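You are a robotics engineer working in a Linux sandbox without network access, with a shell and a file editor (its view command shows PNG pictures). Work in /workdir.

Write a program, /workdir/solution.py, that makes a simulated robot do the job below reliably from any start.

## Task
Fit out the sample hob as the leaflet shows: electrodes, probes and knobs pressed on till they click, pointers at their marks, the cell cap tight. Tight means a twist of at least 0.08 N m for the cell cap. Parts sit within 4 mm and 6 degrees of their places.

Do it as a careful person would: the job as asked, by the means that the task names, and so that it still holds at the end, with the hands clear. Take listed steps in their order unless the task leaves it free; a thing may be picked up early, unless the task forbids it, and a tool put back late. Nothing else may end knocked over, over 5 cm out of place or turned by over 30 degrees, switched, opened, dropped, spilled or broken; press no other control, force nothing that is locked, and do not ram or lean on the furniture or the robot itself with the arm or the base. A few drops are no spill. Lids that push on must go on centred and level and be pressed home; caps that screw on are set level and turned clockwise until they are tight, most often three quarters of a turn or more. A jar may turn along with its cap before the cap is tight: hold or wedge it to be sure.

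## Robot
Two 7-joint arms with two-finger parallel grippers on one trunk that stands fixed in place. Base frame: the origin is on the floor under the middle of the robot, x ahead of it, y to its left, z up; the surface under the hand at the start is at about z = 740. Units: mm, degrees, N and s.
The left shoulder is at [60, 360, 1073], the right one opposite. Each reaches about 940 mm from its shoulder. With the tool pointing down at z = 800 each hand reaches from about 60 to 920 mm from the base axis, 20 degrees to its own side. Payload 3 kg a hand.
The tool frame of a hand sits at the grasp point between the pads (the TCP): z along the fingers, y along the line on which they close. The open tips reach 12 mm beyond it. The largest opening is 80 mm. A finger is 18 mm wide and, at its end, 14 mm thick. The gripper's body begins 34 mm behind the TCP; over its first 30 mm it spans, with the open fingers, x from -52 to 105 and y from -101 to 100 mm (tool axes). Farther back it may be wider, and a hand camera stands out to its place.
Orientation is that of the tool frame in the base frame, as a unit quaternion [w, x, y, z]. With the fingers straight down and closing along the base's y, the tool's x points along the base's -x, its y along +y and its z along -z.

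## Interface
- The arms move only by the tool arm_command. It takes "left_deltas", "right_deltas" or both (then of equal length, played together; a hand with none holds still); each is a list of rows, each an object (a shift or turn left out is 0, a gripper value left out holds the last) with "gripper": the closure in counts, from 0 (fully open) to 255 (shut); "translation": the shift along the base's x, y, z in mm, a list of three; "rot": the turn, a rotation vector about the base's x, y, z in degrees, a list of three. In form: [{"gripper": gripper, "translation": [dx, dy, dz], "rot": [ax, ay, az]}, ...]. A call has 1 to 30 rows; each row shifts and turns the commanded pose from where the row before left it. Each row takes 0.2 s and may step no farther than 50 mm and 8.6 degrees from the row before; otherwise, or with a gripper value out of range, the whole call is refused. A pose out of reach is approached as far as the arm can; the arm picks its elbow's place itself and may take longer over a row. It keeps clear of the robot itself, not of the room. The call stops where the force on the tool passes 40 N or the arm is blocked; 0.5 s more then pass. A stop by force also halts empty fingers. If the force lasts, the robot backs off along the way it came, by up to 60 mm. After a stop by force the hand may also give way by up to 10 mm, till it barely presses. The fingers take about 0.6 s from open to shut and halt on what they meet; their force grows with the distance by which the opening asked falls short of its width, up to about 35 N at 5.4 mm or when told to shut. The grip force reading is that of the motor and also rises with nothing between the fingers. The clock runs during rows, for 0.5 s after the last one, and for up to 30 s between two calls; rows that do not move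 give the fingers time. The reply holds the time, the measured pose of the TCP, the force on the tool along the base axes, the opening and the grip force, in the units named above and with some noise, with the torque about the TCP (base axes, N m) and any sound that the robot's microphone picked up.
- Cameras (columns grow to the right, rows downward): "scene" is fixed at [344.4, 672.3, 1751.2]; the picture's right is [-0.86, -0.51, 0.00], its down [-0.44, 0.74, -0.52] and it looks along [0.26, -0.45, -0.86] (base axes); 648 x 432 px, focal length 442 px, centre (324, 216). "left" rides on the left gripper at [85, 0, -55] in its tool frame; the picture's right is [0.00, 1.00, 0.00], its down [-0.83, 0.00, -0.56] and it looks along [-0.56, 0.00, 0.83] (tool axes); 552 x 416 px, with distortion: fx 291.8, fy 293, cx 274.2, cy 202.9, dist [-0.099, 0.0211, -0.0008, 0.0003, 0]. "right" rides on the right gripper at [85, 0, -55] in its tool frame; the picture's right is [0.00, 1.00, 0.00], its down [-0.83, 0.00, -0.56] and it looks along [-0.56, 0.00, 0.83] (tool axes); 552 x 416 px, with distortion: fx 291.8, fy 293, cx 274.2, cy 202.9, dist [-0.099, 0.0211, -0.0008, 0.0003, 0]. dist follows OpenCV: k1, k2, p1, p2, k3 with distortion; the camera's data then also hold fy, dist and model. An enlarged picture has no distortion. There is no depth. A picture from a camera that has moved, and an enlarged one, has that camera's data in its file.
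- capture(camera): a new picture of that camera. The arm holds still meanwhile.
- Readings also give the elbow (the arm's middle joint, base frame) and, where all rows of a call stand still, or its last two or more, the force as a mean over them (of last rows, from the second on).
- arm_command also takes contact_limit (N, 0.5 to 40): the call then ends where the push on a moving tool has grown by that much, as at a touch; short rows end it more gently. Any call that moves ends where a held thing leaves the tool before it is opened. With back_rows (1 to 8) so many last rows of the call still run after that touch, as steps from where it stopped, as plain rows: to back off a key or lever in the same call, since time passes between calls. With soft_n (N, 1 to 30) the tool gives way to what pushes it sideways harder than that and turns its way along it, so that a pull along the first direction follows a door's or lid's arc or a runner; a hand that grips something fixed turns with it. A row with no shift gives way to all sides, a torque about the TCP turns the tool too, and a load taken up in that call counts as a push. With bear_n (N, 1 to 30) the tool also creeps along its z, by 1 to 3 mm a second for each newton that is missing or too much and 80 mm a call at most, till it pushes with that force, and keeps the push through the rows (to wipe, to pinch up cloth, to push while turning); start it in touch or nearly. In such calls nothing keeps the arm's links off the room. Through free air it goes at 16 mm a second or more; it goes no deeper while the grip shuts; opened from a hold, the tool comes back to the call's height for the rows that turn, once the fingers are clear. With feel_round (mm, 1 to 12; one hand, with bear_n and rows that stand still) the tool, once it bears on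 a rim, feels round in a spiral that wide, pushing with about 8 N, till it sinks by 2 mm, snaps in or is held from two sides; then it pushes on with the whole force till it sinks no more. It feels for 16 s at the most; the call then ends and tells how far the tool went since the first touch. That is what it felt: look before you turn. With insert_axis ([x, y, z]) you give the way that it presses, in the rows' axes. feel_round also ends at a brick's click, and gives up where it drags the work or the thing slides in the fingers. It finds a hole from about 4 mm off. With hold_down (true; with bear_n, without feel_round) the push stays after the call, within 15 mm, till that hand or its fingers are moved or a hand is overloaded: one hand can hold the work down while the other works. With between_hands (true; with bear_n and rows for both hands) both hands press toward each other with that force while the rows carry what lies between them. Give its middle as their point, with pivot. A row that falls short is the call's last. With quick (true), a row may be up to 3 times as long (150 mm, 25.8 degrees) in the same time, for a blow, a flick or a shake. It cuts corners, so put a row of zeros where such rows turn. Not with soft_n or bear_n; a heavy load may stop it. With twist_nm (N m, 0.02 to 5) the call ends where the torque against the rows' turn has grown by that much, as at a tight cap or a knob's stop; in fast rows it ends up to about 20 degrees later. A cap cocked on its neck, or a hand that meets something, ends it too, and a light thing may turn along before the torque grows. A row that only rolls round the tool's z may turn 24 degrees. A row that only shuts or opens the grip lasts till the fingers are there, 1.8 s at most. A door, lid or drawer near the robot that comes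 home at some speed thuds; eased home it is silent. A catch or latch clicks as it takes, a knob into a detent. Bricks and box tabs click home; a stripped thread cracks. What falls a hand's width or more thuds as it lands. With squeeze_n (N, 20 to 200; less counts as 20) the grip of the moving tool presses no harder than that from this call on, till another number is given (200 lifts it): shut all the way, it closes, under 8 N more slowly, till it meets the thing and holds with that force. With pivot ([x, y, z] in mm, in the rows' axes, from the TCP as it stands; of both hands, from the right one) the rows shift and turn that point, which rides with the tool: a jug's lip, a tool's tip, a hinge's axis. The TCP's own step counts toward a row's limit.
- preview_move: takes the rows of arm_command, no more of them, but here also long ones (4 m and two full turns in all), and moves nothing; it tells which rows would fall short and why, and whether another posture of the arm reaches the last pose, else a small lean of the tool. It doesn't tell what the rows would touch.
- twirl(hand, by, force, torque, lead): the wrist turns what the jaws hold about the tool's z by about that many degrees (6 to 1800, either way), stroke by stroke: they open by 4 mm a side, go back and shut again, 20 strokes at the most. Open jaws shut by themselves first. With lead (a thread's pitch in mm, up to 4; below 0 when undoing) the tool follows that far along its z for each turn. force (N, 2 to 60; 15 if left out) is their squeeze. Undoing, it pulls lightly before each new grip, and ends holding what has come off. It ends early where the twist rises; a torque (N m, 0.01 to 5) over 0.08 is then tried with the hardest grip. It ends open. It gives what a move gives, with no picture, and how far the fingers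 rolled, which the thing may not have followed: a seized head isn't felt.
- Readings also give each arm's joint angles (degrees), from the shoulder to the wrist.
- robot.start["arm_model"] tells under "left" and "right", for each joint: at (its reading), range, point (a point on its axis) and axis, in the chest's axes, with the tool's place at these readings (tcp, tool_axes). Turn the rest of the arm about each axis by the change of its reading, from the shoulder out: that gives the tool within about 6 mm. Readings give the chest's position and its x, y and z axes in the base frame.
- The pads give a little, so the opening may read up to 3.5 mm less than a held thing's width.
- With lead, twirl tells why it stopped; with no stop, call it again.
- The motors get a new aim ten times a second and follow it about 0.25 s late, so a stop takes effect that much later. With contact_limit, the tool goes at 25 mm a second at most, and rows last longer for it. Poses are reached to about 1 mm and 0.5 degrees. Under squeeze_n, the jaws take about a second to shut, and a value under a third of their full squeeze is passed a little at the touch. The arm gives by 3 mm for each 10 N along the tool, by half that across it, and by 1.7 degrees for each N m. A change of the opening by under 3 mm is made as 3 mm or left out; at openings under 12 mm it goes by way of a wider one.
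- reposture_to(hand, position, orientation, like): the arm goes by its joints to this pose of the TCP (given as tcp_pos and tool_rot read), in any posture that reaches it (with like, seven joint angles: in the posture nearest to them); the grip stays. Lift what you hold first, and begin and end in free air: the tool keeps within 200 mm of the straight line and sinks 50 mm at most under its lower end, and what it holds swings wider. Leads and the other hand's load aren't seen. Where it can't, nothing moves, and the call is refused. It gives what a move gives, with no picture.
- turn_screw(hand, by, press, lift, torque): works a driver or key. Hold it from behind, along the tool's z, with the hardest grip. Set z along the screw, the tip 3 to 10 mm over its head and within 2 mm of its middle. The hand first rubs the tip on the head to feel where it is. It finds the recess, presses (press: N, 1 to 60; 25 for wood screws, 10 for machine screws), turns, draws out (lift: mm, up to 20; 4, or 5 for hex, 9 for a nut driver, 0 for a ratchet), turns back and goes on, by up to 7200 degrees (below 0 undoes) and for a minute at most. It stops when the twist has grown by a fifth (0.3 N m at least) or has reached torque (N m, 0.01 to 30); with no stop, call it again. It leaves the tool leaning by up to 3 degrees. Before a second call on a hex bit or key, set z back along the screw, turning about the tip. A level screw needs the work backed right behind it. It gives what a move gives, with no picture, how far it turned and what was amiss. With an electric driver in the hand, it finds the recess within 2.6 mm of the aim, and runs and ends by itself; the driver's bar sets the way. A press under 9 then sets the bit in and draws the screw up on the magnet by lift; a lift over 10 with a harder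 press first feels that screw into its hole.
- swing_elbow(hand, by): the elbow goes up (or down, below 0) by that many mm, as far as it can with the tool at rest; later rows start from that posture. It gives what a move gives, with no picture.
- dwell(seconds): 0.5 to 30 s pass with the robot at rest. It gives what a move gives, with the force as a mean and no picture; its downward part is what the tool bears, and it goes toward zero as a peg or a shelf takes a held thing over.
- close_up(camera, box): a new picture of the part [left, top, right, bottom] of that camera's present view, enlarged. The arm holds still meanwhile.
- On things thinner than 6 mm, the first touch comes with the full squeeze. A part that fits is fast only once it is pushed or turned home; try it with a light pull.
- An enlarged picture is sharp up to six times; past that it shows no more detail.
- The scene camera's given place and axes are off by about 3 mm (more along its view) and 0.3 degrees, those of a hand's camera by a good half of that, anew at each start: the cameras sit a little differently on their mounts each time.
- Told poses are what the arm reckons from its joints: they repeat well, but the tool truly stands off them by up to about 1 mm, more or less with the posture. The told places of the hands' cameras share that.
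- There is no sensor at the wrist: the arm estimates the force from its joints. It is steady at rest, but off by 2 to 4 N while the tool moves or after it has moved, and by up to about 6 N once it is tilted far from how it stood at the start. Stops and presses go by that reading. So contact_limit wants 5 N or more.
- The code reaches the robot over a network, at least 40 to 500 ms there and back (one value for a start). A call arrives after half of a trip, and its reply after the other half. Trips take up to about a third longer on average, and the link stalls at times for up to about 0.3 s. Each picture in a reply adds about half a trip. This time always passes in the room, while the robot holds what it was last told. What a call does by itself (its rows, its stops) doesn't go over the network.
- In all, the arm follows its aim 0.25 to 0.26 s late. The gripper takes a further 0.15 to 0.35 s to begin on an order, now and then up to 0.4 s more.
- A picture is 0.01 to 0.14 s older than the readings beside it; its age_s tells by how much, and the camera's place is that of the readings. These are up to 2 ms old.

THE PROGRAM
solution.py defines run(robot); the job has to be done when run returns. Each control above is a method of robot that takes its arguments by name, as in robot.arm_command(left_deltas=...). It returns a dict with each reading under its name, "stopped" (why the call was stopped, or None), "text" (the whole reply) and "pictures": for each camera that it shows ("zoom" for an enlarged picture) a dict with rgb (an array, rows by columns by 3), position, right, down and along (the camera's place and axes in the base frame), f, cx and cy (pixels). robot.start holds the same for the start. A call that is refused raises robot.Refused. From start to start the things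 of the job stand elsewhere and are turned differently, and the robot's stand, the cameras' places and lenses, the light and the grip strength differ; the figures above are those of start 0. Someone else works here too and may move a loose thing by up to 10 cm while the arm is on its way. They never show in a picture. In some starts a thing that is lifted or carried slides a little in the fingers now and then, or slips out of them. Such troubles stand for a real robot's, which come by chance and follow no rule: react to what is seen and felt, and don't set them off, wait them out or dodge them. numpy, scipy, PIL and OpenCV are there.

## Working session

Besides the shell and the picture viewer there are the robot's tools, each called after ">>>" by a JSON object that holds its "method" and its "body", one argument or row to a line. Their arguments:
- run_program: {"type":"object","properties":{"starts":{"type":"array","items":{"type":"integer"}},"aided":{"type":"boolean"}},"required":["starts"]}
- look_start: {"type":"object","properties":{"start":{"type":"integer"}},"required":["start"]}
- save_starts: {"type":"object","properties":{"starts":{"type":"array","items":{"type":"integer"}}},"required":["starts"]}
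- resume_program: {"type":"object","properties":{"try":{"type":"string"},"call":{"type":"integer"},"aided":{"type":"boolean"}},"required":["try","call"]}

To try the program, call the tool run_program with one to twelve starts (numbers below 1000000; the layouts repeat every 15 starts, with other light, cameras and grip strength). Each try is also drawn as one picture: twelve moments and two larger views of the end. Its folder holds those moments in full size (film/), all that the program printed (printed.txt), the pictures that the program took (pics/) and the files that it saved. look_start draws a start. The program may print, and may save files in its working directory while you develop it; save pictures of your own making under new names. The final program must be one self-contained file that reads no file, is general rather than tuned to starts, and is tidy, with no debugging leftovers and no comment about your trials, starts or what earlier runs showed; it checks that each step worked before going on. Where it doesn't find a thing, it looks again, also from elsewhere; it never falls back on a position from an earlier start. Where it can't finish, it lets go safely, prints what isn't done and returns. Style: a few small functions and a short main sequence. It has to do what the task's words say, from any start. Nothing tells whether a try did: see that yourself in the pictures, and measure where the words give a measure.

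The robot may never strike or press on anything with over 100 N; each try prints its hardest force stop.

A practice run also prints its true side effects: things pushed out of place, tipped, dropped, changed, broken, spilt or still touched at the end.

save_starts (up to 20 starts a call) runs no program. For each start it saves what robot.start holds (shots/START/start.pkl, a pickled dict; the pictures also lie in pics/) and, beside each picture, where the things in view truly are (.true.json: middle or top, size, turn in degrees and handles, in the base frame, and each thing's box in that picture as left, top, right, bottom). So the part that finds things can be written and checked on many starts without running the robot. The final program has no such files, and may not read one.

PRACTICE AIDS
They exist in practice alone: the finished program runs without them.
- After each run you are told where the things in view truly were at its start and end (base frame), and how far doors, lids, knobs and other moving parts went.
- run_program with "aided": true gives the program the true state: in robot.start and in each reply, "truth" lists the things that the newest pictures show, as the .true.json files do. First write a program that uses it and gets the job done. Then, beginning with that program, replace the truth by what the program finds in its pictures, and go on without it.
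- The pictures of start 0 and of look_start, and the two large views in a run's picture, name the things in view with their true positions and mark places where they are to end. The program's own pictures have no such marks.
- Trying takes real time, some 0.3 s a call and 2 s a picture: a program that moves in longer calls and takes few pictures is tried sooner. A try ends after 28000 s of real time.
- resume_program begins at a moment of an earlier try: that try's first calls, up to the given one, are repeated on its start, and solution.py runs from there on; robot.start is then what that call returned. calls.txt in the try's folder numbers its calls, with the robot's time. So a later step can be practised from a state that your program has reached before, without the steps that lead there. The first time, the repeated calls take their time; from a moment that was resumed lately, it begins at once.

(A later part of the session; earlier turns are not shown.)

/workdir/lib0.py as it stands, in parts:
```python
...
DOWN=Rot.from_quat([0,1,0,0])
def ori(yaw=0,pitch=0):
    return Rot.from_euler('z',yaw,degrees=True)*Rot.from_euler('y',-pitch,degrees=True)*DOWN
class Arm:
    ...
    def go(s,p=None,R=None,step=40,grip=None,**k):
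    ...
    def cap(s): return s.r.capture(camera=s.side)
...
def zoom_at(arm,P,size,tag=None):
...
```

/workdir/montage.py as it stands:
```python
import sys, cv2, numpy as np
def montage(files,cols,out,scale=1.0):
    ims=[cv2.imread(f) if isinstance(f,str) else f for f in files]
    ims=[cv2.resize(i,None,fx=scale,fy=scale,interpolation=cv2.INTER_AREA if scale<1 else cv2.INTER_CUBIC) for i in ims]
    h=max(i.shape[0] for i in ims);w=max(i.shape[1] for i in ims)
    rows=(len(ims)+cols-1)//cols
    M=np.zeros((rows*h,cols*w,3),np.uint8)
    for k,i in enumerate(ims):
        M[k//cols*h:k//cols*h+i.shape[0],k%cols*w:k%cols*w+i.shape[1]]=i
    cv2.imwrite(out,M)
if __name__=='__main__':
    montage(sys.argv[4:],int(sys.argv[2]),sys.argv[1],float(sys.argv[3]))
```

View /workdir/m.png

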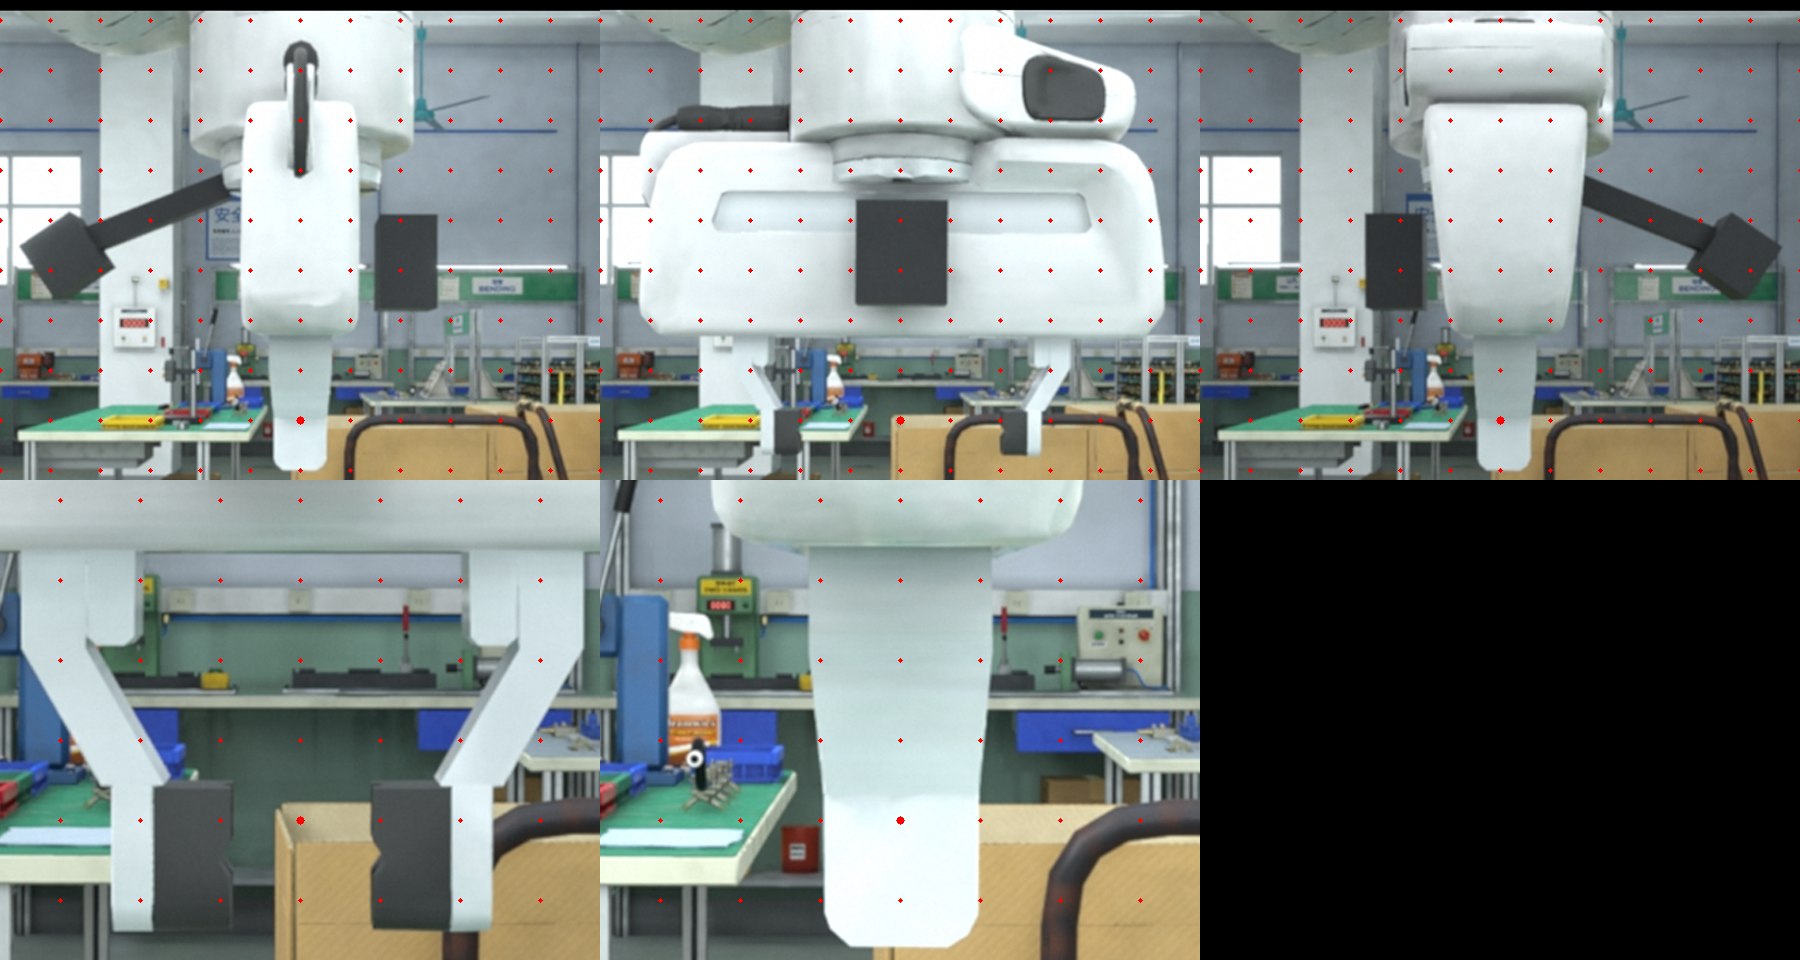

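```bash
cd /workdir; cat lib0.py > solution.py; cat >> solution.py <<'E'
def tilt(th,psi,phi=0):
    return Rot.from_euler('z',phi,degrees=True)*Rot.from_euler('y',-th,degrees=True)*Rot.from_euler('z',psi,degrees=True)*DOWN
def run(robot):
    L=Arm(robot,'left');R=Arm(robot,'right')
    R.go([450,-500,1050],ori(0,50))
    R.cap()
    robot.close_up(camera='scene',box=[0,0,100,70])
    L.go([800,280,950],ori(-90,0));L.go(None,tilt(0,-179))
    L.go([930,280,850],tilt(35,-180))
    print(L.last['left_joint angles'],L.pos)
    r=zoom_at(L,[944,345,760],60,'cap');print(r['truth'])
    L.cap()
    L.go([938,280,820])
    r=L.go([938,280,760],contact_limit=6);print(r['text'][:420])
    L.go([938,280,850])
    # vertical hand, box over the hob's rear edge; then body
    L.go([900,280,850],tilt(15,-180))
    L.go([912,280,850],tilt(18,-180))
    r=L.go([912,280,760],contact_limit=6);print(r['text'][:420])
    L.go([900,280,850])
    # body only: box beyond the hob's left edge
    L.go([900,400,870],tilt(30,-180))
    L.go([925,398,870],tilt(30,-180))
    r=L.go([925,398,760],contact_limit=6);print(r['text'][:420])
    robot.capture(camera='scene')
    L.go([900,398,900])
E
```

```text
(no output)
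```

>>> {"method": "run_program", "body": {
  "starts": [0],
  "aided": true
}}

```text
start 0: the program ran to its end; ended at 36 s after 20 calls; force stops 0; side effects: none; picture: runs/008_start0/film.png
truly, at the start (base frame, mm): drip pan middle [618.0, 442.0, 747.0], turned -95.0 degrees; burner crown middle [826.0, 608.0, 753.0], turned -99.0 degrees; flame ring middle [700.0, 588.0, 746.0], turned -80.0 degrees; centre cap middle [567.0, 276.0, 748.0], turned -73.0 degrees; pan support middle [821.0, 422.0, 769.0], turned -89.0 degrees; knob seal middle [577.0, 565.0, 743.0], turned -80.0 degrees; drip pan middle [619.0, -253.0, 747.0], turned -89.0 degrees; burner crown middle [820.0, -385.0, 753.0], turned -118.0 degrees; flame ring middle [687.0, -418.0, 746.0], turned -102.0 degrees; centre cap middle [583.0, -77.0, 748.0], turned -71.0 degrees; pan support middle [865.0, -225.0, 769.0], turned -86.0 degrees; knob seal middle [589.0, -390.0, 743.0], turned -106.0 degrees; igniter cell middle [588.0, 100.0, 769.0], turned -90.0 degrees; burner electrode middle [588.0, 195.0, 767.0], turned -90.0 degrees; flame probe middle [588.0, 150.0, 767.0], turned -90.0 degrees; pointer knob middle [588.0, 328.0, 751.0], turned -90.0 degrees
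truly, at the end (base frame, mm): drip pan middle [618.0, 442.0, 747.0], turned -95.0 degrees; burner crown middle [826.0, 608.0, 753.0], turned -99.0 degrees; flame ring middle [700.0, 588.0, 746.0], turned -80.0 degrees; pan support middle [821.0, 422.0, 769.0], turned -89.0 degrees; knob seal middle [577.0, 565.0, 743.0], turned -80.0 degrees; drip pan middle [619.0, -253.0, 747.0], turned -89.0 degrees; burner crown middle [820.0, -385.0, 753.0], turned -118.0 degrees; flame ring middle [687.0, -418.0, 746.0], turned -102.0 degrees; centre cap middle [583.0, -77.0, 748.0], turned -71.0 degrees; pan support middle [865.0, -225.0, 769.0], turned -86.0 degrees; knob seal middle [589.0, -390.0, 743.0], turned -106.0 degrees; igniter cell middle [588.0, 100.0, 769.0], turned -90.0 degrees; burner electrode middle [588.0, 5.0, 767.0], turned -90.0 degrees; flame probe middle [588.0, 50.0, 767.0], turned -90.0 degrees; pointer knob middle [576.0, -131.0, 751.0], turned -80.0 degrees; cell cap middle [944.0, 345.0, 753.0], turned -97.0 degrees
: [740.0, 798.0]}, {'name': 'knob seal', 'centre': [589.0, -390.0, 743.0], 'size': [44.0, 44.0, 6.0], 'yaw': -106.0, 'tilt': 0, 'foot_top_z': [740.0, 746.0]}, {'name': 'igniter cell', 'centre': [588.0, 100.0, 769.0], 'size': [14.0, 14.0, 50.0], 'yaw': -90.0, 'tilt': 0, 'foot_top_z': [744.0, 794.0]}, {'name': 'burner electrode', 'centre': [588.0, 195.0, 767.0], 'size': [11.0, 11.0, 43.0], 'yaw': -90.0, 'tilt': 0, 'foot_top_z': [746.0, 789.0]}, {'name': 'flame probe', 'centre': [588.0, 150.0, 767.0], 'size': [11.0, 11.0, 43.0], 'yaw': -90.0, 'tilt': 0, 'foot_top_z': [746.0, 789.0]}, {'name': 'pointer knob', 'centre': [588.0, 328.0, 751.0], 'size': [36.0, 36.0, 23.0], 'yaw': -90.0, 'tilt': 0, 'foot_top_z': [740.0, 763.0]}]
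stopped stopped in row 2 (left hand): the force on the tool changed by as much as was asked; the commanded pose now lies on the row's line, as far along as the tool got
time_s: 17.0
left_tcp_pos: [938.2, 280.2, 791.4]
left_tool_rot: [0.002, 0.954, 0.002, 0.301]
left_wrist_force: [0.6, 0.3, -0.7]
left_torque: [0.18, -0.03, -0.08]
left_opening: 80.0
left_gripper_force: 0.0
left_joint angles: [-1.0, 79.4, 12.2, 44.1, -27.0, 23.3, -160.5]
left_elbow: [385.9, 348.0, 1052.3]
right_tcp_pos: [449.8, -499.6, 1049.8]
right_tool_rot: [0.422, -0.001, 0.907, -0.002]
right_wrist_force: [2.7, 0.4,
stopped stopped in row 3 (left hand): the force on the tool changed by as much as was asked; the commanded pose now lies on the row's line, as far along as the tool got
time_s: 25.1
left_tcp_pos: [912.4, 280.2, 790.3]
left_tool_rot: [0.002, 0.987, 0.003, 0.158]
left_wrist_force: [1.2, -0.6, 0.9]
left_torque: [-0.04, 0.0, 0.03]
left_opening: 80.0
left_gripper_force: 0.1
left_joint angles: [-0.6, 80.8, 16.9, 34.8, -22.2, 48.0, -167.6]
left_elbow: [385.1, 339.1, 1044.9]
left hand out of reach, approached as far as the arm can: row 3 (row 3: the arm is stretched; short by 9.0 mm and 0.0
stopped stopped in row 3 (left hand): the force on the tool changed by as much as was asked; the commanded pose now lies on the row's line, as far along as the tool got
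time_s: 33.7
left_tcp_pos: [924.6, 398.8, 785.4]
left_tool_rot: [0.0, 0.966, -0.001, 0.259]
left_wrist_force: [-1.8, 0.8, -0.3]
left_torque: [0.07, -0.2, -0.09]
left_opening: 80.0
left_gripper_force: 0.1
left_joint angles: [-12.6, 76.1, 17.9, 50.5, -25.5, 26.0, -172.6]
left_elbow: [382.9, 405.9, 1072.0]
right_tcp_pos: [449.7, -499.6, 1049.8]
right_tool_rot: [0.422, -0.001, 0.907, -0.002]
right_wrist_force: [1.0, 0.4,
```

```bash
cd /workdir; cat > opt.py <<'E'
import numpy as np,sys
from scipy.spatial.transform import Rotation as Rot
from scipy.optimize import minimize
DOWN=Rot.from_quat([0,1,0,0])
def boxpts(x,y,z,step=6):
    ax=[np.linspace(a,b,max(2,int((b-a)/step)+1)) for a,b in(x,y,z)]
    G=np.stack(np.meshgrid(*ax,indexing='ij'),-1).reshape(-1,3)
    on=((G==G.min(0))|(G==G.max(0))).sum(1)>=2
    return G[on]
def hand(op=80):
    c=Rot.from_euler('y',-34,degrees=True).apply(boxpts((-13,13),(-13,13),(-13,13)))+[92,0,-66]
    P=[boxpts((-18,18),(-100,100),(-40,-34)),boxpts((-21,21),(-102,102),(-100,-40)),boxpts((-53,-30),(-17,17),(-82,-44)),c]
    for s in(1,-1):
        P+=[boxpts((-9,9),sorted((s*op/2,s*(op/2+14))),(-5,12.5),4),boxpts((-10.5,10.5),sorted((s*(op/2+10),s*(op/2+26))),(-34,-22))]
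    return np.vstack(P)
H=hand()
def sd(P,lo,hi):
    q=np.maximum(lo-P,P-hi);return np.linalg.norm(np.maximum(q,0),axis=1)+np.minimum(q.max(1),0)
def wrist(T,z):
    d=T-207*z-[60,360,1073];a=d@z;return np.hypot(a,np.sqrt(d@d-a*a)-88)
def tilt(th,psi,phi): return Rot.from_euler('ZYZ',[phi,-th,psi-phi],degrees=True)*DOWN
def solve(cy,margin=2,elev=12,tries=40,wmax=716,sup=False,seed=0):
    rng=np.random.default_rng(seed);best=[]
    def geo(v):
        R=tilt(*v[:3]);T=v[3:6];M=R.as_matrix()
        s=-1 if M[1,1]>0 else 1     # finger on the -y side
        Q=T+M@[v[6],s*40,v[7]];n=-s*M[:,1];nh=n[:2]/np.linalg.norm(n[:2])
        return M,T,Q,n,Q[:2]+16*nh
    def cons(v):
        M,T,Q,n,c=geo(v);P=T+H@M.T
        out=[sd(P,[650,-115,700],[900,315,798]).min()-margin,P[:,2].min()-742,wmax-wrist(T,M[:,2]),763-Q[2],(np.sin(np.radians(elev))-abs(n[2]))*50,
          (985+(P[:,2]-740)*.35-P[:,0]).min()]
        if sup: out.append(sd(P,[750,360,700],[885,490,798]).min()-margin)
        return np.array(out)
    for k in range(tries):
        v0=np.r_[rng.uniform(5,35),rng.uniform(-270,90),rng.uniform(-60,60),900,cy+20,775,0,8]
        r=minimize(lambda v:-geo(v)[4][0],v0,method='SLSQP',bounds=[(0,70),(-300,120),(-120,120),(800,980),(200,500),(745,800),(-7,7),(-3,11)],
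          constraints=[{'type':'ineq','fun':cons},{'type':'eq','fun':lambda v:geo(v)[4][1]-cy}],options=dict(maxiter=150,eps=1e-3))
        if cons(r.x).min()>-.3 and abs(geo(r.x)[4][1]-cy)<.5: best.append((-r.fun,r.x.round(1),geo(r.x)[3].round(2)))
    best.sort(key=lambda b:-b[0]);return best
if __name__=='__main__':
  np.set_printoptions(suppress=True,linewidth=200)
  for cy in (285,300,315,340):
    for el in (10,30):
        b=solve(cy,elev=el,tries=20)
        print(cy,el);[print('  ',round(x[0],1),x[1],x[2]) for x in b[:7:3]]
E
time python3 opt.py
```

```text
285 10
   915.8 [  16.  -157.9   22.1  899.8  304.4  772.3    4.8   11. ] [-0.38  0.93  0.  ]
   915.7 [  15.9 -156.6   23.4  899.1  304.   772.3    4.8   11. ] [-0.4   0.92 -0.  ]
   906.8 [ 11.   38.4  27.8 884.9 298.7 771.1  -6.8  11. ] [-0.62  0.79 -0.04]
285 30
   915.8 [  15.9 -157.9   22.1  899.7  304.4  772.3    4.8   11. ] [-0.38  0.93 -0.  ]
   915.7 [  15.9 -156.6   23.4  899.1  304.   772.3    4.8   11. ] [-0.4   0.92 -0.  ]
   912.1 [  15.9 -141.6   38.4  891.2  299.1  772.3    4.8   11. ] [-0.62  0.78 -0.  ]
300 10
   917.1 [  15.9 -160.    20.   901.7  319.9  772.3    4.8   11. ] [-0.34  0.94 -0.  ]
   917.0 [  15.9 -159.1   20.9  901.3  319.7  772.3    4.8   11. ] [-0.36  0.93 -0.  ]
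   915.4 [  17.9 -156.    24.   905.1  321.7  774.4   -2.9   11. ] [-0.41  0.91 -0.  ]
300 30
   917.1 [  15.9 -160.    20.   901.7  319.9  772.3    4.8   11. ] [-0.34  0.94 -0.  ]
   917.0 [  15.9 -158.8   21.2  901.2  319.6  772.2    4.8   11. ] [-0.36  0.93 -0.  ]
   909.2 [ 10.6  34.3  15.7 888.2 315.4 770.2  -7.   11. ] [-0.56  0.83 -0.06]
315 10
   923.4 [ 23.3   3.9   3.9 923.9 339.1 775.9   7.   11. ] [-0.07  1.    0.  ]
   918.0 [  15.9 -157.5   22.5  901.7  334.2  772.3    4.8   11. ] [-0.38  0.92 -0.  ]
   911.8 [ 10.5  42.3  13.1 888.8 327.6 769.2  -7.   11. ] [-0.67  0.74 -0.09]
315 30
   923.4 [ 23.3   3.9   3.9 923.9 339.1 775.9   7.   11. ] [-0.07  1.    0.  ]
   918.0 [  15.9 -157.4   22.6  901.7  334.2  772.3    4.8   11. ] [-0.38  0.92  0.  ]
   911.8 [ 10.5  42.4  13.1 888.8 327.6 769.2  -7.   11. ] [-0.67  0.74 -0.09]
340 10
   968.3 [  50.7 -166.5   18.5  949.5  359.5  767.3    7.    11. ] [-0.26  0.96  0.07]
   920.5 [  61.2 -237.8  -46.4  931.   364.7  769.2    7.    11. ] [0.78 0.61 0.17]
   920.0 [ 11.9  62.4   5.2 893.9 344.6 766.   -7.   11. ] [-0.87  0.47 -0.17]
340 30
   968.2 [  50.9 -166.4   18.2  949.5  359.6  767.     7.    11. ] [-0.26  0.96  0.06]
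   940.4 [ 55.6 -72.3 -35.  948.7 360.3 784.6  -7.   11. ] [0.74 0.45 0.5 ]
   923.8 [  14.  -134.6   -2.5  900.   351.8  765.3    7.    11. ] [-0.69  0.7  -0.18]
real	0m51.976s
user	0m51.239s
sys	0m0.132s
```

```bash
cd /workdir; cat > lib1.py <<'E'
import numpy as np, pickle, cv2, re
from scipy.spatial.transform import Rotation as Rot
np.set_printoptions(suppress=True,precision=1,linewidth=200)
DOWN=Rot.from_quat([0,1,0,0])
CAM_AT=np.array([85,0,-55.]);CAM_AX=np.array([[0,1,0],[-.827,0,-.562],[-.562,0,.827]])
def rot_of(p): return Rot.from_rotvec([p[5],-p[4],0],degrees=True)*Rot.from_euler('z',p[3],degrees=True)*DOWN
def pose(P,az=0,th=0,spin=0,off=(0,0,0)):
    p=np.r_[P,az+spin,th*np.cos(np.radians(az)),th*np.sin(np.radians(az))].astype(float)
    p[:3]-=rot_of(p).apply(off);return p
def up(p,h): return p+[0,0,h,0,0,0]
class Arm:
    def __init__(s,robot,side):
        s.r=robot;s.side=side;s.last=robot.start;s.cmd=np.zeros(6);s.cmd=s.meas();s.far=-180 if side=='left' else 180
    def __getitem__(s,k): return np.array(s.last[s.side+'_'+k],float)
    def meas(s):
        w,x,y,z=s['tool_rot'];R=Rot.from_quat([x,y,z,w]);a=R.apply([0,0,1]);h=np.hypot(*a[:2])
        lean=a[:2]*np.degrees(np.arctan2(h,-a[2]))/max(h,1e-9)
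        yaw=(rot_of(np.r_[0,0,0,0,lean]).inv()*R).as_rotvec(degrees=True)[2]*-1
        return np.r_[s['tcp_pos'],s.cmd[3]+(yaw-s.cmd[3]+180)%360-180,lean]
    def rows(s,rows,**k):
        s.last=s.r.arm_command(**{s.side+'_deltas':rows},**k);s.note();return s.last
    def note(s):
        for l in s.last['text'].split('\n'):
            if not re.match(r'(time_s|left_|right_|chest|left joints|right joints)',l): print('   !',l[:260])
    def go(s,p,step=40,rest=0,**k):
        n=int(max(1,np.ceil(np.linalg.norm((p-s.cmd)[:3])/step),np.ceil(np.linalg.norm((p-s.cmd)[3:])/8)))
        W=np.linspace(s.cmd,p,n+1)
        rows=[{'translation':(b-a)[:3].tolist(),'rot':(rot_of(b)*rot_of(a).inv()).as_rotvec(degrees=True).tolist()} for a,b in zip(W,W[1:])]+[{}]*rest
        s.cmd=np.array(p,float)
        for i in range(0,len(rows),30):
            r=s.rows(rows[i:i+30],**k)
            if r['stopped']: s.cmd=s.meas();break
        return r
    def jaw(s,w,**k):
        s.rows([{'gripper':int(round(255*(1-w/80)))}],**k);print('   opening',s['opening'],s['gripper_force'])
    def say(s,t=''): print(t,s.meas(),'F',s['wrist_force'],'T',np.round(s['torque']*100),'op',s['opening'],'t',s.last['time_s'])
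    def zoom(s,P,size,tag):
        m=s.meas();R=rot_of(m);c=m[:3]+R.apply(CAM_AT)
        q=CAM_AX@R.inv().apply(np.array(P,float)-c);k=s.r.start['pictures'][s.side]
        u=k['cx']+k['f']*q[0]/q[2];v=k['cy']+k['f']*q[1]/q[2];h=min(208,k['f']*size/q[2]/2);w=h*552/416
        u=np.clip(u,w,552-w);v=np.clip(v,h,416-h)
        r=s.r.close_up(camera=s.side,box=[max(0,u-w),max(0,v-h),min(552,u+w),min(416,v+h)])
        pickle.dump(dict(r['pictures']['zoom'],pose=m,opening=s['opening'],P=P),open(tag+'.pkl','wb'));return r
def carry(a,tag,src,dst,open_w,z_travel=900,rel=None,press=None,size=60,pre=12):
    print('==',tag)
    a.go(np.r_[a.cmd[:2],max(z_travel,a.cmd[2]),a.cmd[3:]]);a.go(np.r_[src[:2],z_travel,src[3:]]);a.jaw(open_w)
    a.go(up(src,25));a.go(src,contact_limit=6,step=10);a.say('at pick')
    a.jaw(0);a.say('shut')
    a.go(up(a.cmd,20),step=10);a.go(np.r_[src[:2],z_travel,src[3:]],rest=2);a.say('lifted')
    a.zoom(a.cmd[:3]+rot_of(a.cmd).apply([0,0,12]),size,tag+'_held')
    if dst is None: return
    a.go(np.r_[dst[:2],z_travel,dst[3:]]);a.go(up(dst,pre+15),rest=2);a.say('over')
    a.zoom(a.cmd[:3]+rot_of(a.cmd).apply([0,0,20]),size,tag+'_over')
    a.go(up(dst,-3),contact_limit=6,step=10);a.say('touch');print('   want',dst)
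    if press:
        a.go(up(a.cmd,-14),contact_limit=press,step=2);a.say('pressed')
    a.jaw(rel or open_w);a.go(up(a.cmd,30),step=10);a.go(up(a.cmd,40),rest=2)
    a.zoom(dst[:3]-[0,0,15],size*1.8,tag+'_done')
E
cat lib1.py > solution.py; cat >> solution.py <<'E'
def run(robot):
    L=Arm(robot,'left');R=Arm(robot,'right')
    R.go(pose([500,-450,1000]))
    L.go(pose([600,300,950],0,0,-90))
    carry(L,'probe',pose([588,150,778],0,20,-180,(0,0,5)),pose([788.5,222,832],0,20,-180,(0,0,5)),26,rel=20,press=30,size=50)
    carry(L,'elec',pose([588,195,778],0,20,-180,(0,0,5)),pose([831.5,222,832],0,20,-180,(0,0,5)),26,rel=20,press=30,size=50)
    carry(L,'cap',pose([567,276,751],0,20,-180,(0,0,6)),pose([810,222,830],0,20,-180,(0,0,6)),42,rel=36,size=60)
    carry(L,'pan',pose([618,442-68.6,757]),pose([810,222-68.6,815]),20,rel=14,size=170)
    carry(L,'crown',pose([826,608,760],18,22,-180,(5,0,12.5)),pose([810,222,823],0,22,-180,(5,0,12.5)),79,size=110,pre=30)
    carry(L,'ring',pose([700,588-39,758]),pose([810,222-39,840]),26,rel=19,size=120)
    d=52*np.sqrt(.5)
    carry(L,'sup',pose([821-d,422+d,793],-44,15,-180+0,(0,0,6)) if 0 else pose([821-d,422-d,793],46,15,-180,(0,0,6)),pose([810-d,222-d,851],45,15,-180,(0,0,6)),26,z_travel=940,rel=20,size=170,pre=40)
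E
```

```text
(no output)
```

>>> {"method": "run_program", "body": {
  "starts": [0],
  "aided": true
}}

```text
start 0: the program ran to its end; ended at 200 s after 123 calls; force stops 0; side effects: none; picture: runs/009_start0/film.png
truly, at the start (base frame, mm): drip pan middle [618.0, 442.0, 747.0], turned -95.0 degrees; burner crown middle [826.0, 608.0, 753.0], turned -99.0 degrees; flame ring middle [700.0, 588.0, 746.0], turned -80.0 degrees; centre cap middle [567.0, 276.0, 748.0], turned -73.0 degrees; pan support middle [821.0, 422.0, 769.0], turned -89.0 degrees; knob seal middle [577.0, 565.0, 743.0], turned -80.0 degrees; drip pan middle [619.0, -253.0, 747.0], turned -89.0 degrees; burner crown middle [820.0, -385.0, 753.0], turned -118.0 degrees; flame ring middle [687.0, -418.0, 746.0], turned -102.0 degrees; centre cap middle [583.0, -77.0, 748.0], turned -71.0 degrees; pan support middle [865.0, -225.0, 769.0], turned -86.0 degrees; knob seal middle [589.0, -390.0, 743.0], turned -106.0 degrees; igniter cell middle [588.0, 100.0, 769.0], turned -90.0 degrees; burner electrode middle [588.0, 195.0, 767.0], turned -90.0 degrees; flame probe middle [588.0, 150.0, 767.0], turned -90.0 degrees; pointer knob middle [588.0, 328.0, 751.0], turned -90.0 degrees
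truly, at the end (base frame, mm): drip pan middle [811.0, 222.0, 805.0], turned -95.0 degrees; burner crown middle [810.0, 223.0, 816.0], turned -116.0 degrees; flame ring middle [809.0, 222.0, 828.0], turned -79.0 degrees; centre cap middle [810.0, 222.0, 828.0], turned -72.0 degrees; pan support middle [810.0, 224.0, 827.0], turned -90.0 degrees; knob seal middle [577.0, 565.0, 743.0], turned -80.0 degrees; drip pan middle [619.0, -253.0, 747.0], turned -89.0 degrees; burner crown middle [820.0, -385.0, 753.0], turned -118.0 degrees; flame ring middle [687.0, -418.0, 746.0], turned -102.0 degrees; centre cap middle [583.0, -77.0, 748.0], turned -71.0 degrees; pan support middle [865.0, -225.0, 769.0], turned -86.0 degrees; knob seal middle [589.0, -390.0, 743.0], turned -106.0 degrees; igniter cell middle [588.0, 100.0, 769.0], turned -90.0 degrees; burner electrode middle [832.0, 222.0, 822.0], turned -90.0 degrees; flame probe middle [789.0, 222.0, 821.0], turned -90.0 degrees; pointer knob middle [588.0, 328.0, 751.0], turned -90.0 degrees
0.2
   ! stopped in row 3 (left hand): the force on the tool changed by as much as was asked; the commanded pose now lies on the row's line, as far along as the tool got
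at pick [ 818.4  605.8  774.4 -162.1   20.9    7.3] F [-0.6 -0.3  1. ] T [ 0. -1. -1.] op 79.0 t 125.5
   opening 63.4 34.5
shut [ 817.8  606.9  776.8 -161.9   21.1    7.4] F [-1.4 -1.5  3.1] T [20.  3. -9.] op 63.4 t 127.5
lifted [ 815.7  605.7  899.9 -161.8   20.8    7. ] F [-0.4 -0.9 -3.2] T [  7. -22.   5.] op 63.4 t 130.5
over [ 800.5  222.3  876.9 -180.    22.1   -0.1] F [-0.4 -0.3 -1.6] T [11. -6.  4.] op 63.4 t 135.2
   ! stopped in row 5 (left hand): the force on the tool changed by as much as was asked; the commanded pose now lies on the row's line, as far along as the tool got
touch [ 800.7  222.6  840.4 -180.    22.1    0.2] F [-0.9 -0.2 -0.1] T [  0. -17.   7.] op 63.4 t 138.4
   want [ 800.7  222.   832.7 -180.    22.     0. ]
   opening 79.3 0.1
== ring
   opening 26.2 0.1
at pick [699.2 549.5 757.1   0.1   0.2   0.2] F [-0.3 -1.   0.3] T [11. -2. -1.] op 26.2 t 154.5
   opening 10.6 35.1
shut [699.2 549.4 756.7   0.1   0.2   0.1] F [ 0.9 -0.5  0.4] T [-5. 11. -3.] op 10.6 t 155.9
lifted [699.2 549.2 898.9   0.2  -0.    0.2] F [-0.6 -1.1 -4.2] T [  6. -16. -16.] op 10.4 t 159.3
over [809.  183.5 865.6   0.1  -0.    0.2] F [ 0.2 -0.6 -2.9] T [  4.   4. -17.] op 10.3 t 164.0
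   ! stopped in row 3 (left hand): the force on the tool changed by as much as was asked; the commanded pose now lies on the row's line, as far along as the tool got
touch [809.9 183.4 841.5   0.1  -0.    0.2] F [-1.7 -0.6 -1.3] T [  1. -20.   5.] op 10.4 t 166.7
   want [810. 183. 840.   0.   0.   0.]
   opening 19.3 0.0
== sup
   opening 26.3 0.1
at pick [ 781.8  384.   799.  -134.1   10.4   10.5] F [ 0.  -1.2  0.8] T [11.  4.  8.] op 26.3 t 181.2
   opening 5.5 35.2
shut [ 781.9  383.9  799.3 -134.2   10.5   10.7] F [ 0.4 -1.9  0.5] T [ 23. -11.   0.] op 5.5 t 182.4
lifted [ 781.5  383.5  939.8 -134.1   10.3   10.6] F [-0.9 -1.3 -3.9] T [ -6.  -2. -12.] op 5.5 t 185.7
over [ 771.4  184.8  911.9 -135.    10.7   10.5] F [-1.5 -0.4 -4.6] T [-18.   9. -15.] op 5.5 t 190.3
   ! stopped in row 6 (left hand): the force on the tool changed by as much as was asked; the commanded pose now lies on the row's line, as far along as the tool got
touch [ 771.5  184.3  857.3 -135.2   10.9   10.7] F [-0.4 -0.3 -2.5] T [-13.   4.  12.] op 5.5 t 194.2
   want [ 772.1  184.1  856.8 -135.    10.6   10.6]
   opening 20.5 0.0
```

```bash
cd /workdir; head -c 5000 runs/009_start0/printed.txt; python3 - <<'E'
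import cv2,glob
from montage import montage
fs=sorted(glob.glob('runs/009_start0/pics/*zoom.png'))
montage([cv2.imread(f) for f in fs],6,'m.png',0.6)
E
```

```text
== probe
   opening 26.4 0.1
at pick [ 587.1  150.4  781.6 -180.    19.8    0. ] F [-0.8  0.4  0. ] T [ -5. -14.  14.] op 26.4 t 14.6
   opening 9.8 34.7
shut [ 587.2  150.3  781.8 -180.    19.8    0. ] F [-0.7  0.3  0. ] T [ -4. -13.  14.] op 9.8 t 16.2
lifted [ 586.6  150.3  898.9 -180.    19.8    0. ] F [-1.6 -1.  -0.9] T [ 12. -19. -10.] op 9.8 t 19.2
over [ 787.2  222.6  862.8 -180.    19.9    0. ] F [-1.3 -0.3 -1.2] T [  2. -21. -19.] op 9.8 t 23.1
   ! stopped in row 3 (left hand): the force on the tool changed by as much as was asked; the commanded pose now lies on the row's line, as far along as the tool got
touch [ 787.4  221.6  843.3 -180.    19.8    0. ] F [-0.6 -0.4  0.2] T [ 10. -12.  -2.] op 9.8 t 25.6
   want [ 786.8  222.   836.7 -180.    20.     0. ]
   ! heard: snap
pressed [ 787.6  221.7  835.7 -179.9   20.2   -0.1] F [-1.4 -0.5 10.2] T [12.  1. -3.] op 9.8 t 27.8
   opening 19.9 0.2
== elec
   opening 25.9 0.1
at pick [ 586.1  195.7  782.7 -180.1   20.1   -0. ] F [-0.3 -0.6  0.6] T [ 5. -1. 16.] op 25.9 t 40.7
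   opening 9.8 35.2
shut [ 586.   195.6  782.5 -180.1   20.1   -0. ] F [-0.9 -0.2  0.4] T [-3. -8. 13.] op 9.8 t 42.1
lifted [ 585.9  195.3  899.8 -180.1   20.1   -0. ] F [-0.4  0.4 -1.4] T [  6. -11. -22.] op 9.8 t 45.2
over [ 829.5  222.8  863.1 -180.1   20.1   -0. ] F [ 0.2  0.4 -0.5] T [ -8.  -9. -16.] op 9.7 t 49.2
   ! stopped in row 3 (left hand): the force on the tool changed by as much as was asked; the commanded pose now lies on the row's line, as far along as the tool got
touch [ 829.3  222.3  838.9 -180.1   20.1   -0. ] F [ 1.  -0.4  0. ] T [16. -3. -2.] op 9.7 t 51.9
   want [ 829.8  222.   836.7 -180.    20.     0. ]
   ! heard: snap
pressed [ 829.4  221.6  837.5 -180.1   20.7   -0.1] F [-9.   0.2 20.1] T [20. 15. -5.] op 9.7 t 54.1
   opening 19.7 0.0
== cap
   opening 41.8 0.1
at pick [ 565.2  277.2  756.5 -179.8   20.     0.2] F [-0.7 -0.4  0.6] T [  5. -17.  11.] op 41.8 t 68.8
   opening 26.6 34.9
shut [ 565.5  276.7  756.5 -179.8   20.     0.2] F [-1.4  0.4  0.4] T [-12. -17.  -1.] op 26.6 t 71.4
lifted [ 565.4  277.1  899.6 -179.8   20.1    0.2] F [ 0.4 -0.3 -0.7] T [  2.   9. -13.] op 26.6 t 74.7
over [ 808.1  222.9  861.6 -179.8   20.1    0.2] F [ 0.5 -0.6 -1.1] T [ -1.   0. -10.] op 26.6 t 78.7
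   ! stopped in row 3 (left hand): the force on the tool changed by as much as was asked; the commanded pose now lies on the row's line, as far along as the tool got
touch [ 808.3  222.4  836.8 -179.8   20.1    0.3] F [-0.1  0.   1.2] T [ 1. -3. 19.] op 26.6 t 81.5
   want [ 807.9  222.   835.6 -180.    20.     0. ]
   opening 36.6 0.1
== pan
   opening 19.6 0.1
at pick [616.9 374.1 757.6   0.    0.3   0.5] F [ 0.2  0.7 -1.1] T [-4. -2.  0.] op 19.6 t 97.2
   opening 3.7 35.7
shut [616.8 374.2 757.5   0.    0.3   0.5] F [-0.1  0.8 -1.2] T [-2. -9.  2.] op 3.7 t 98.6
lifted [616.5 375.  899.9   0.    0.2   0.3] F [-0.1 -1.3 -1.3] T [-1.  5. -3.] op 3.7 t 101.9
over [809.1 154.6 842.1   0.    0.2   0.3] F [-0.8  0.4 -0.2] T [-22. -10.  18.] op 3.7 t 106.4
   ! stopped in row 3 (left hand): the force on the tool changed by as much as was asked; the commanded pose now lies on the row's line, as far along as the tool got
touch [809.2 154.6 815.9   0.    0.3   0.6] F [ 0.  -1.1  0.7] T [10.  5.  5.] op 3.7 t 109.3
   want [810.  153.4 815.    0.    0.    0. ]
   opening 13.7 0.1
== crown
   opening 79.0 0.2
   ! stopped in row 3 (left hand): the force on the tool changed by as much as was asked; the commanded pose now lies on the row's line, as far along as the tool got
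at pick [ 818.4  605.8  774.4 -162.1   20.9    7.3] F [-0.6 -0.3  1. ] T [ 0. -1. -1.] op 79.0 t 125.5
   opening 63.4 34.5
shut [ 817.8  606.9  776.8 -161.9   21.1    7.4] F [-1.4 -1.5  3.1] T [20.  3. -9.] op 63.4 t 127.5
lifted [ 815.7  605.7  899.9 -161.8   20.8    7. ] F [-0.4 -0.9 -3.2] T [  7. -22.   5.] op 63.4 t 130.5
over [ 800.5  222.3  876.9 -180.    22.1   -0.1] F [-0.4 -0.3 -1.6] T [11. -6.  4.] op 63.4 t 135.2
   ! stopped in row 5 (left hand): the force on the tool changed by as much as was asked; the commanded pose now lies on the row's line, as far along as the tool got
touch [ 800.7  222.6  840.4 -180.    22.1    0.2] F [-0.9 -0.2 -0.1] T [  0. -17.   7.] op 63.4 t 138.4
   want [ 800.7  222.   832.7 -180.    22.     0. ]
   opening 79.3 0.1
== ring
   opening 26.2 0.1
at pick [699.2 549.5 757.1   0.1   0.2   0.2] F [-0.3 -1.   0.3] T [11. -2. -1.] op 26.2 t 154.5
   opening 10.6 35.1
shut [699.2 549.4 756.7   0.1   0.2   0.1] F [ 0.9 -0.5  0.4] T [-5. 11. -3.] op 10.6 t 155.9
lifted [699.2 549.2 898.9   0.2  -0.    0.2] F [-0.6 -1.1 -4.2] T [  6. -16. -16.] op 10.4 t 159.3
over [809.  183.5 865.6   0.1  -0.    0.2] F [ 0.2 -0.6 -2.9] T [  4.   4. -17.] op 10.3 t 164.0
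   ! stopped in row 3 (left hand): the force on the tool changed by as much as was asked; the commanded pose now lies on the row's line, as far along as the tool got
touch [809.9 183.4 841.5   0.1  -0.    0.2] F [-1.7 -0.6 
```

View /workdir/m.png

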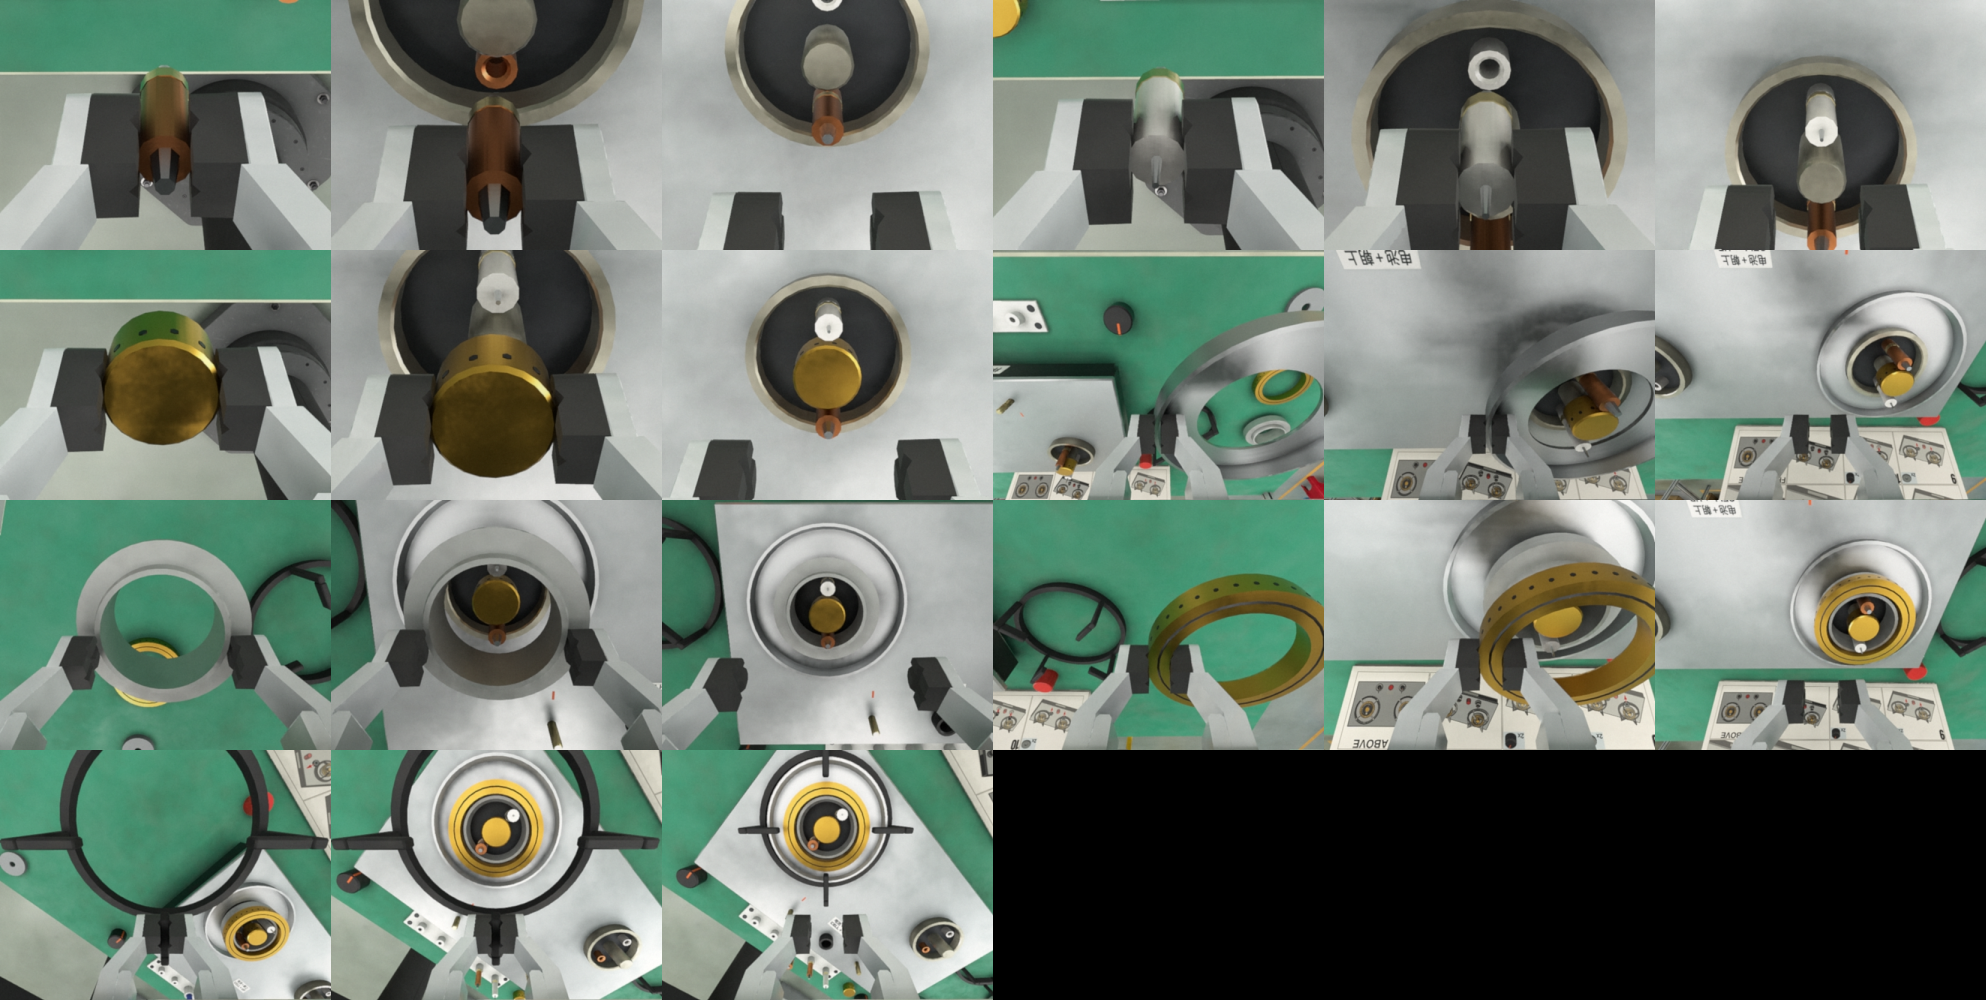

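```bash
cd /workdir; cat lib1.py > solution.py; cat >> solution.py <<'E'
import time
def view(a,P,dist,az,th,spin):
    p=pose(P,az,th,spin,CAM_AT+dist*CAM_AX[2]);t=time.time();t0=a.last['time_s'];a.go(p,step=48,rest=2);print('move',round(time.time()-t,1),a.last['time_s']-t0)
def run(robot):
    print('begin',time.time())
    L=Arm(robot,'left');R=Arm(robot,'right')
    k=0
    for a,s,ys,b in ((R,-1,(-300,),[810,-22,810]),(L,1,(480,150),[810,222,810])):
        for y in ys:
            view(a,[680,y,740],470,0,34,a.far)
            t=time.time();pickle.dump(robot.capture(camera=a.side)['pictures'][a.side],open(f'survey{k}.pkl','wb'));k+=1;print('pic',time.time()-t)
        az=24 if s<0 else -10
        for i,(th,spin) in enumerate(((20,a.far),(20,a.far/2),(15,0))):
            view(a,b,190,az,th,spin);a.zoom(b,100,f'cal_{a.side}{i}')
        view(a,[685,100-s*-35,805],190,0,0,0);a.zoom([685,100+s*35,805],110,f'front_{a.side}')
        view(a,[588,100+s*50,775],190,0,20,0) if 0 else None
        if s<0: a.go(pose([500,-450,1000]),step=48)
    print('end',time.time())
E
```

```text
(no output)
```

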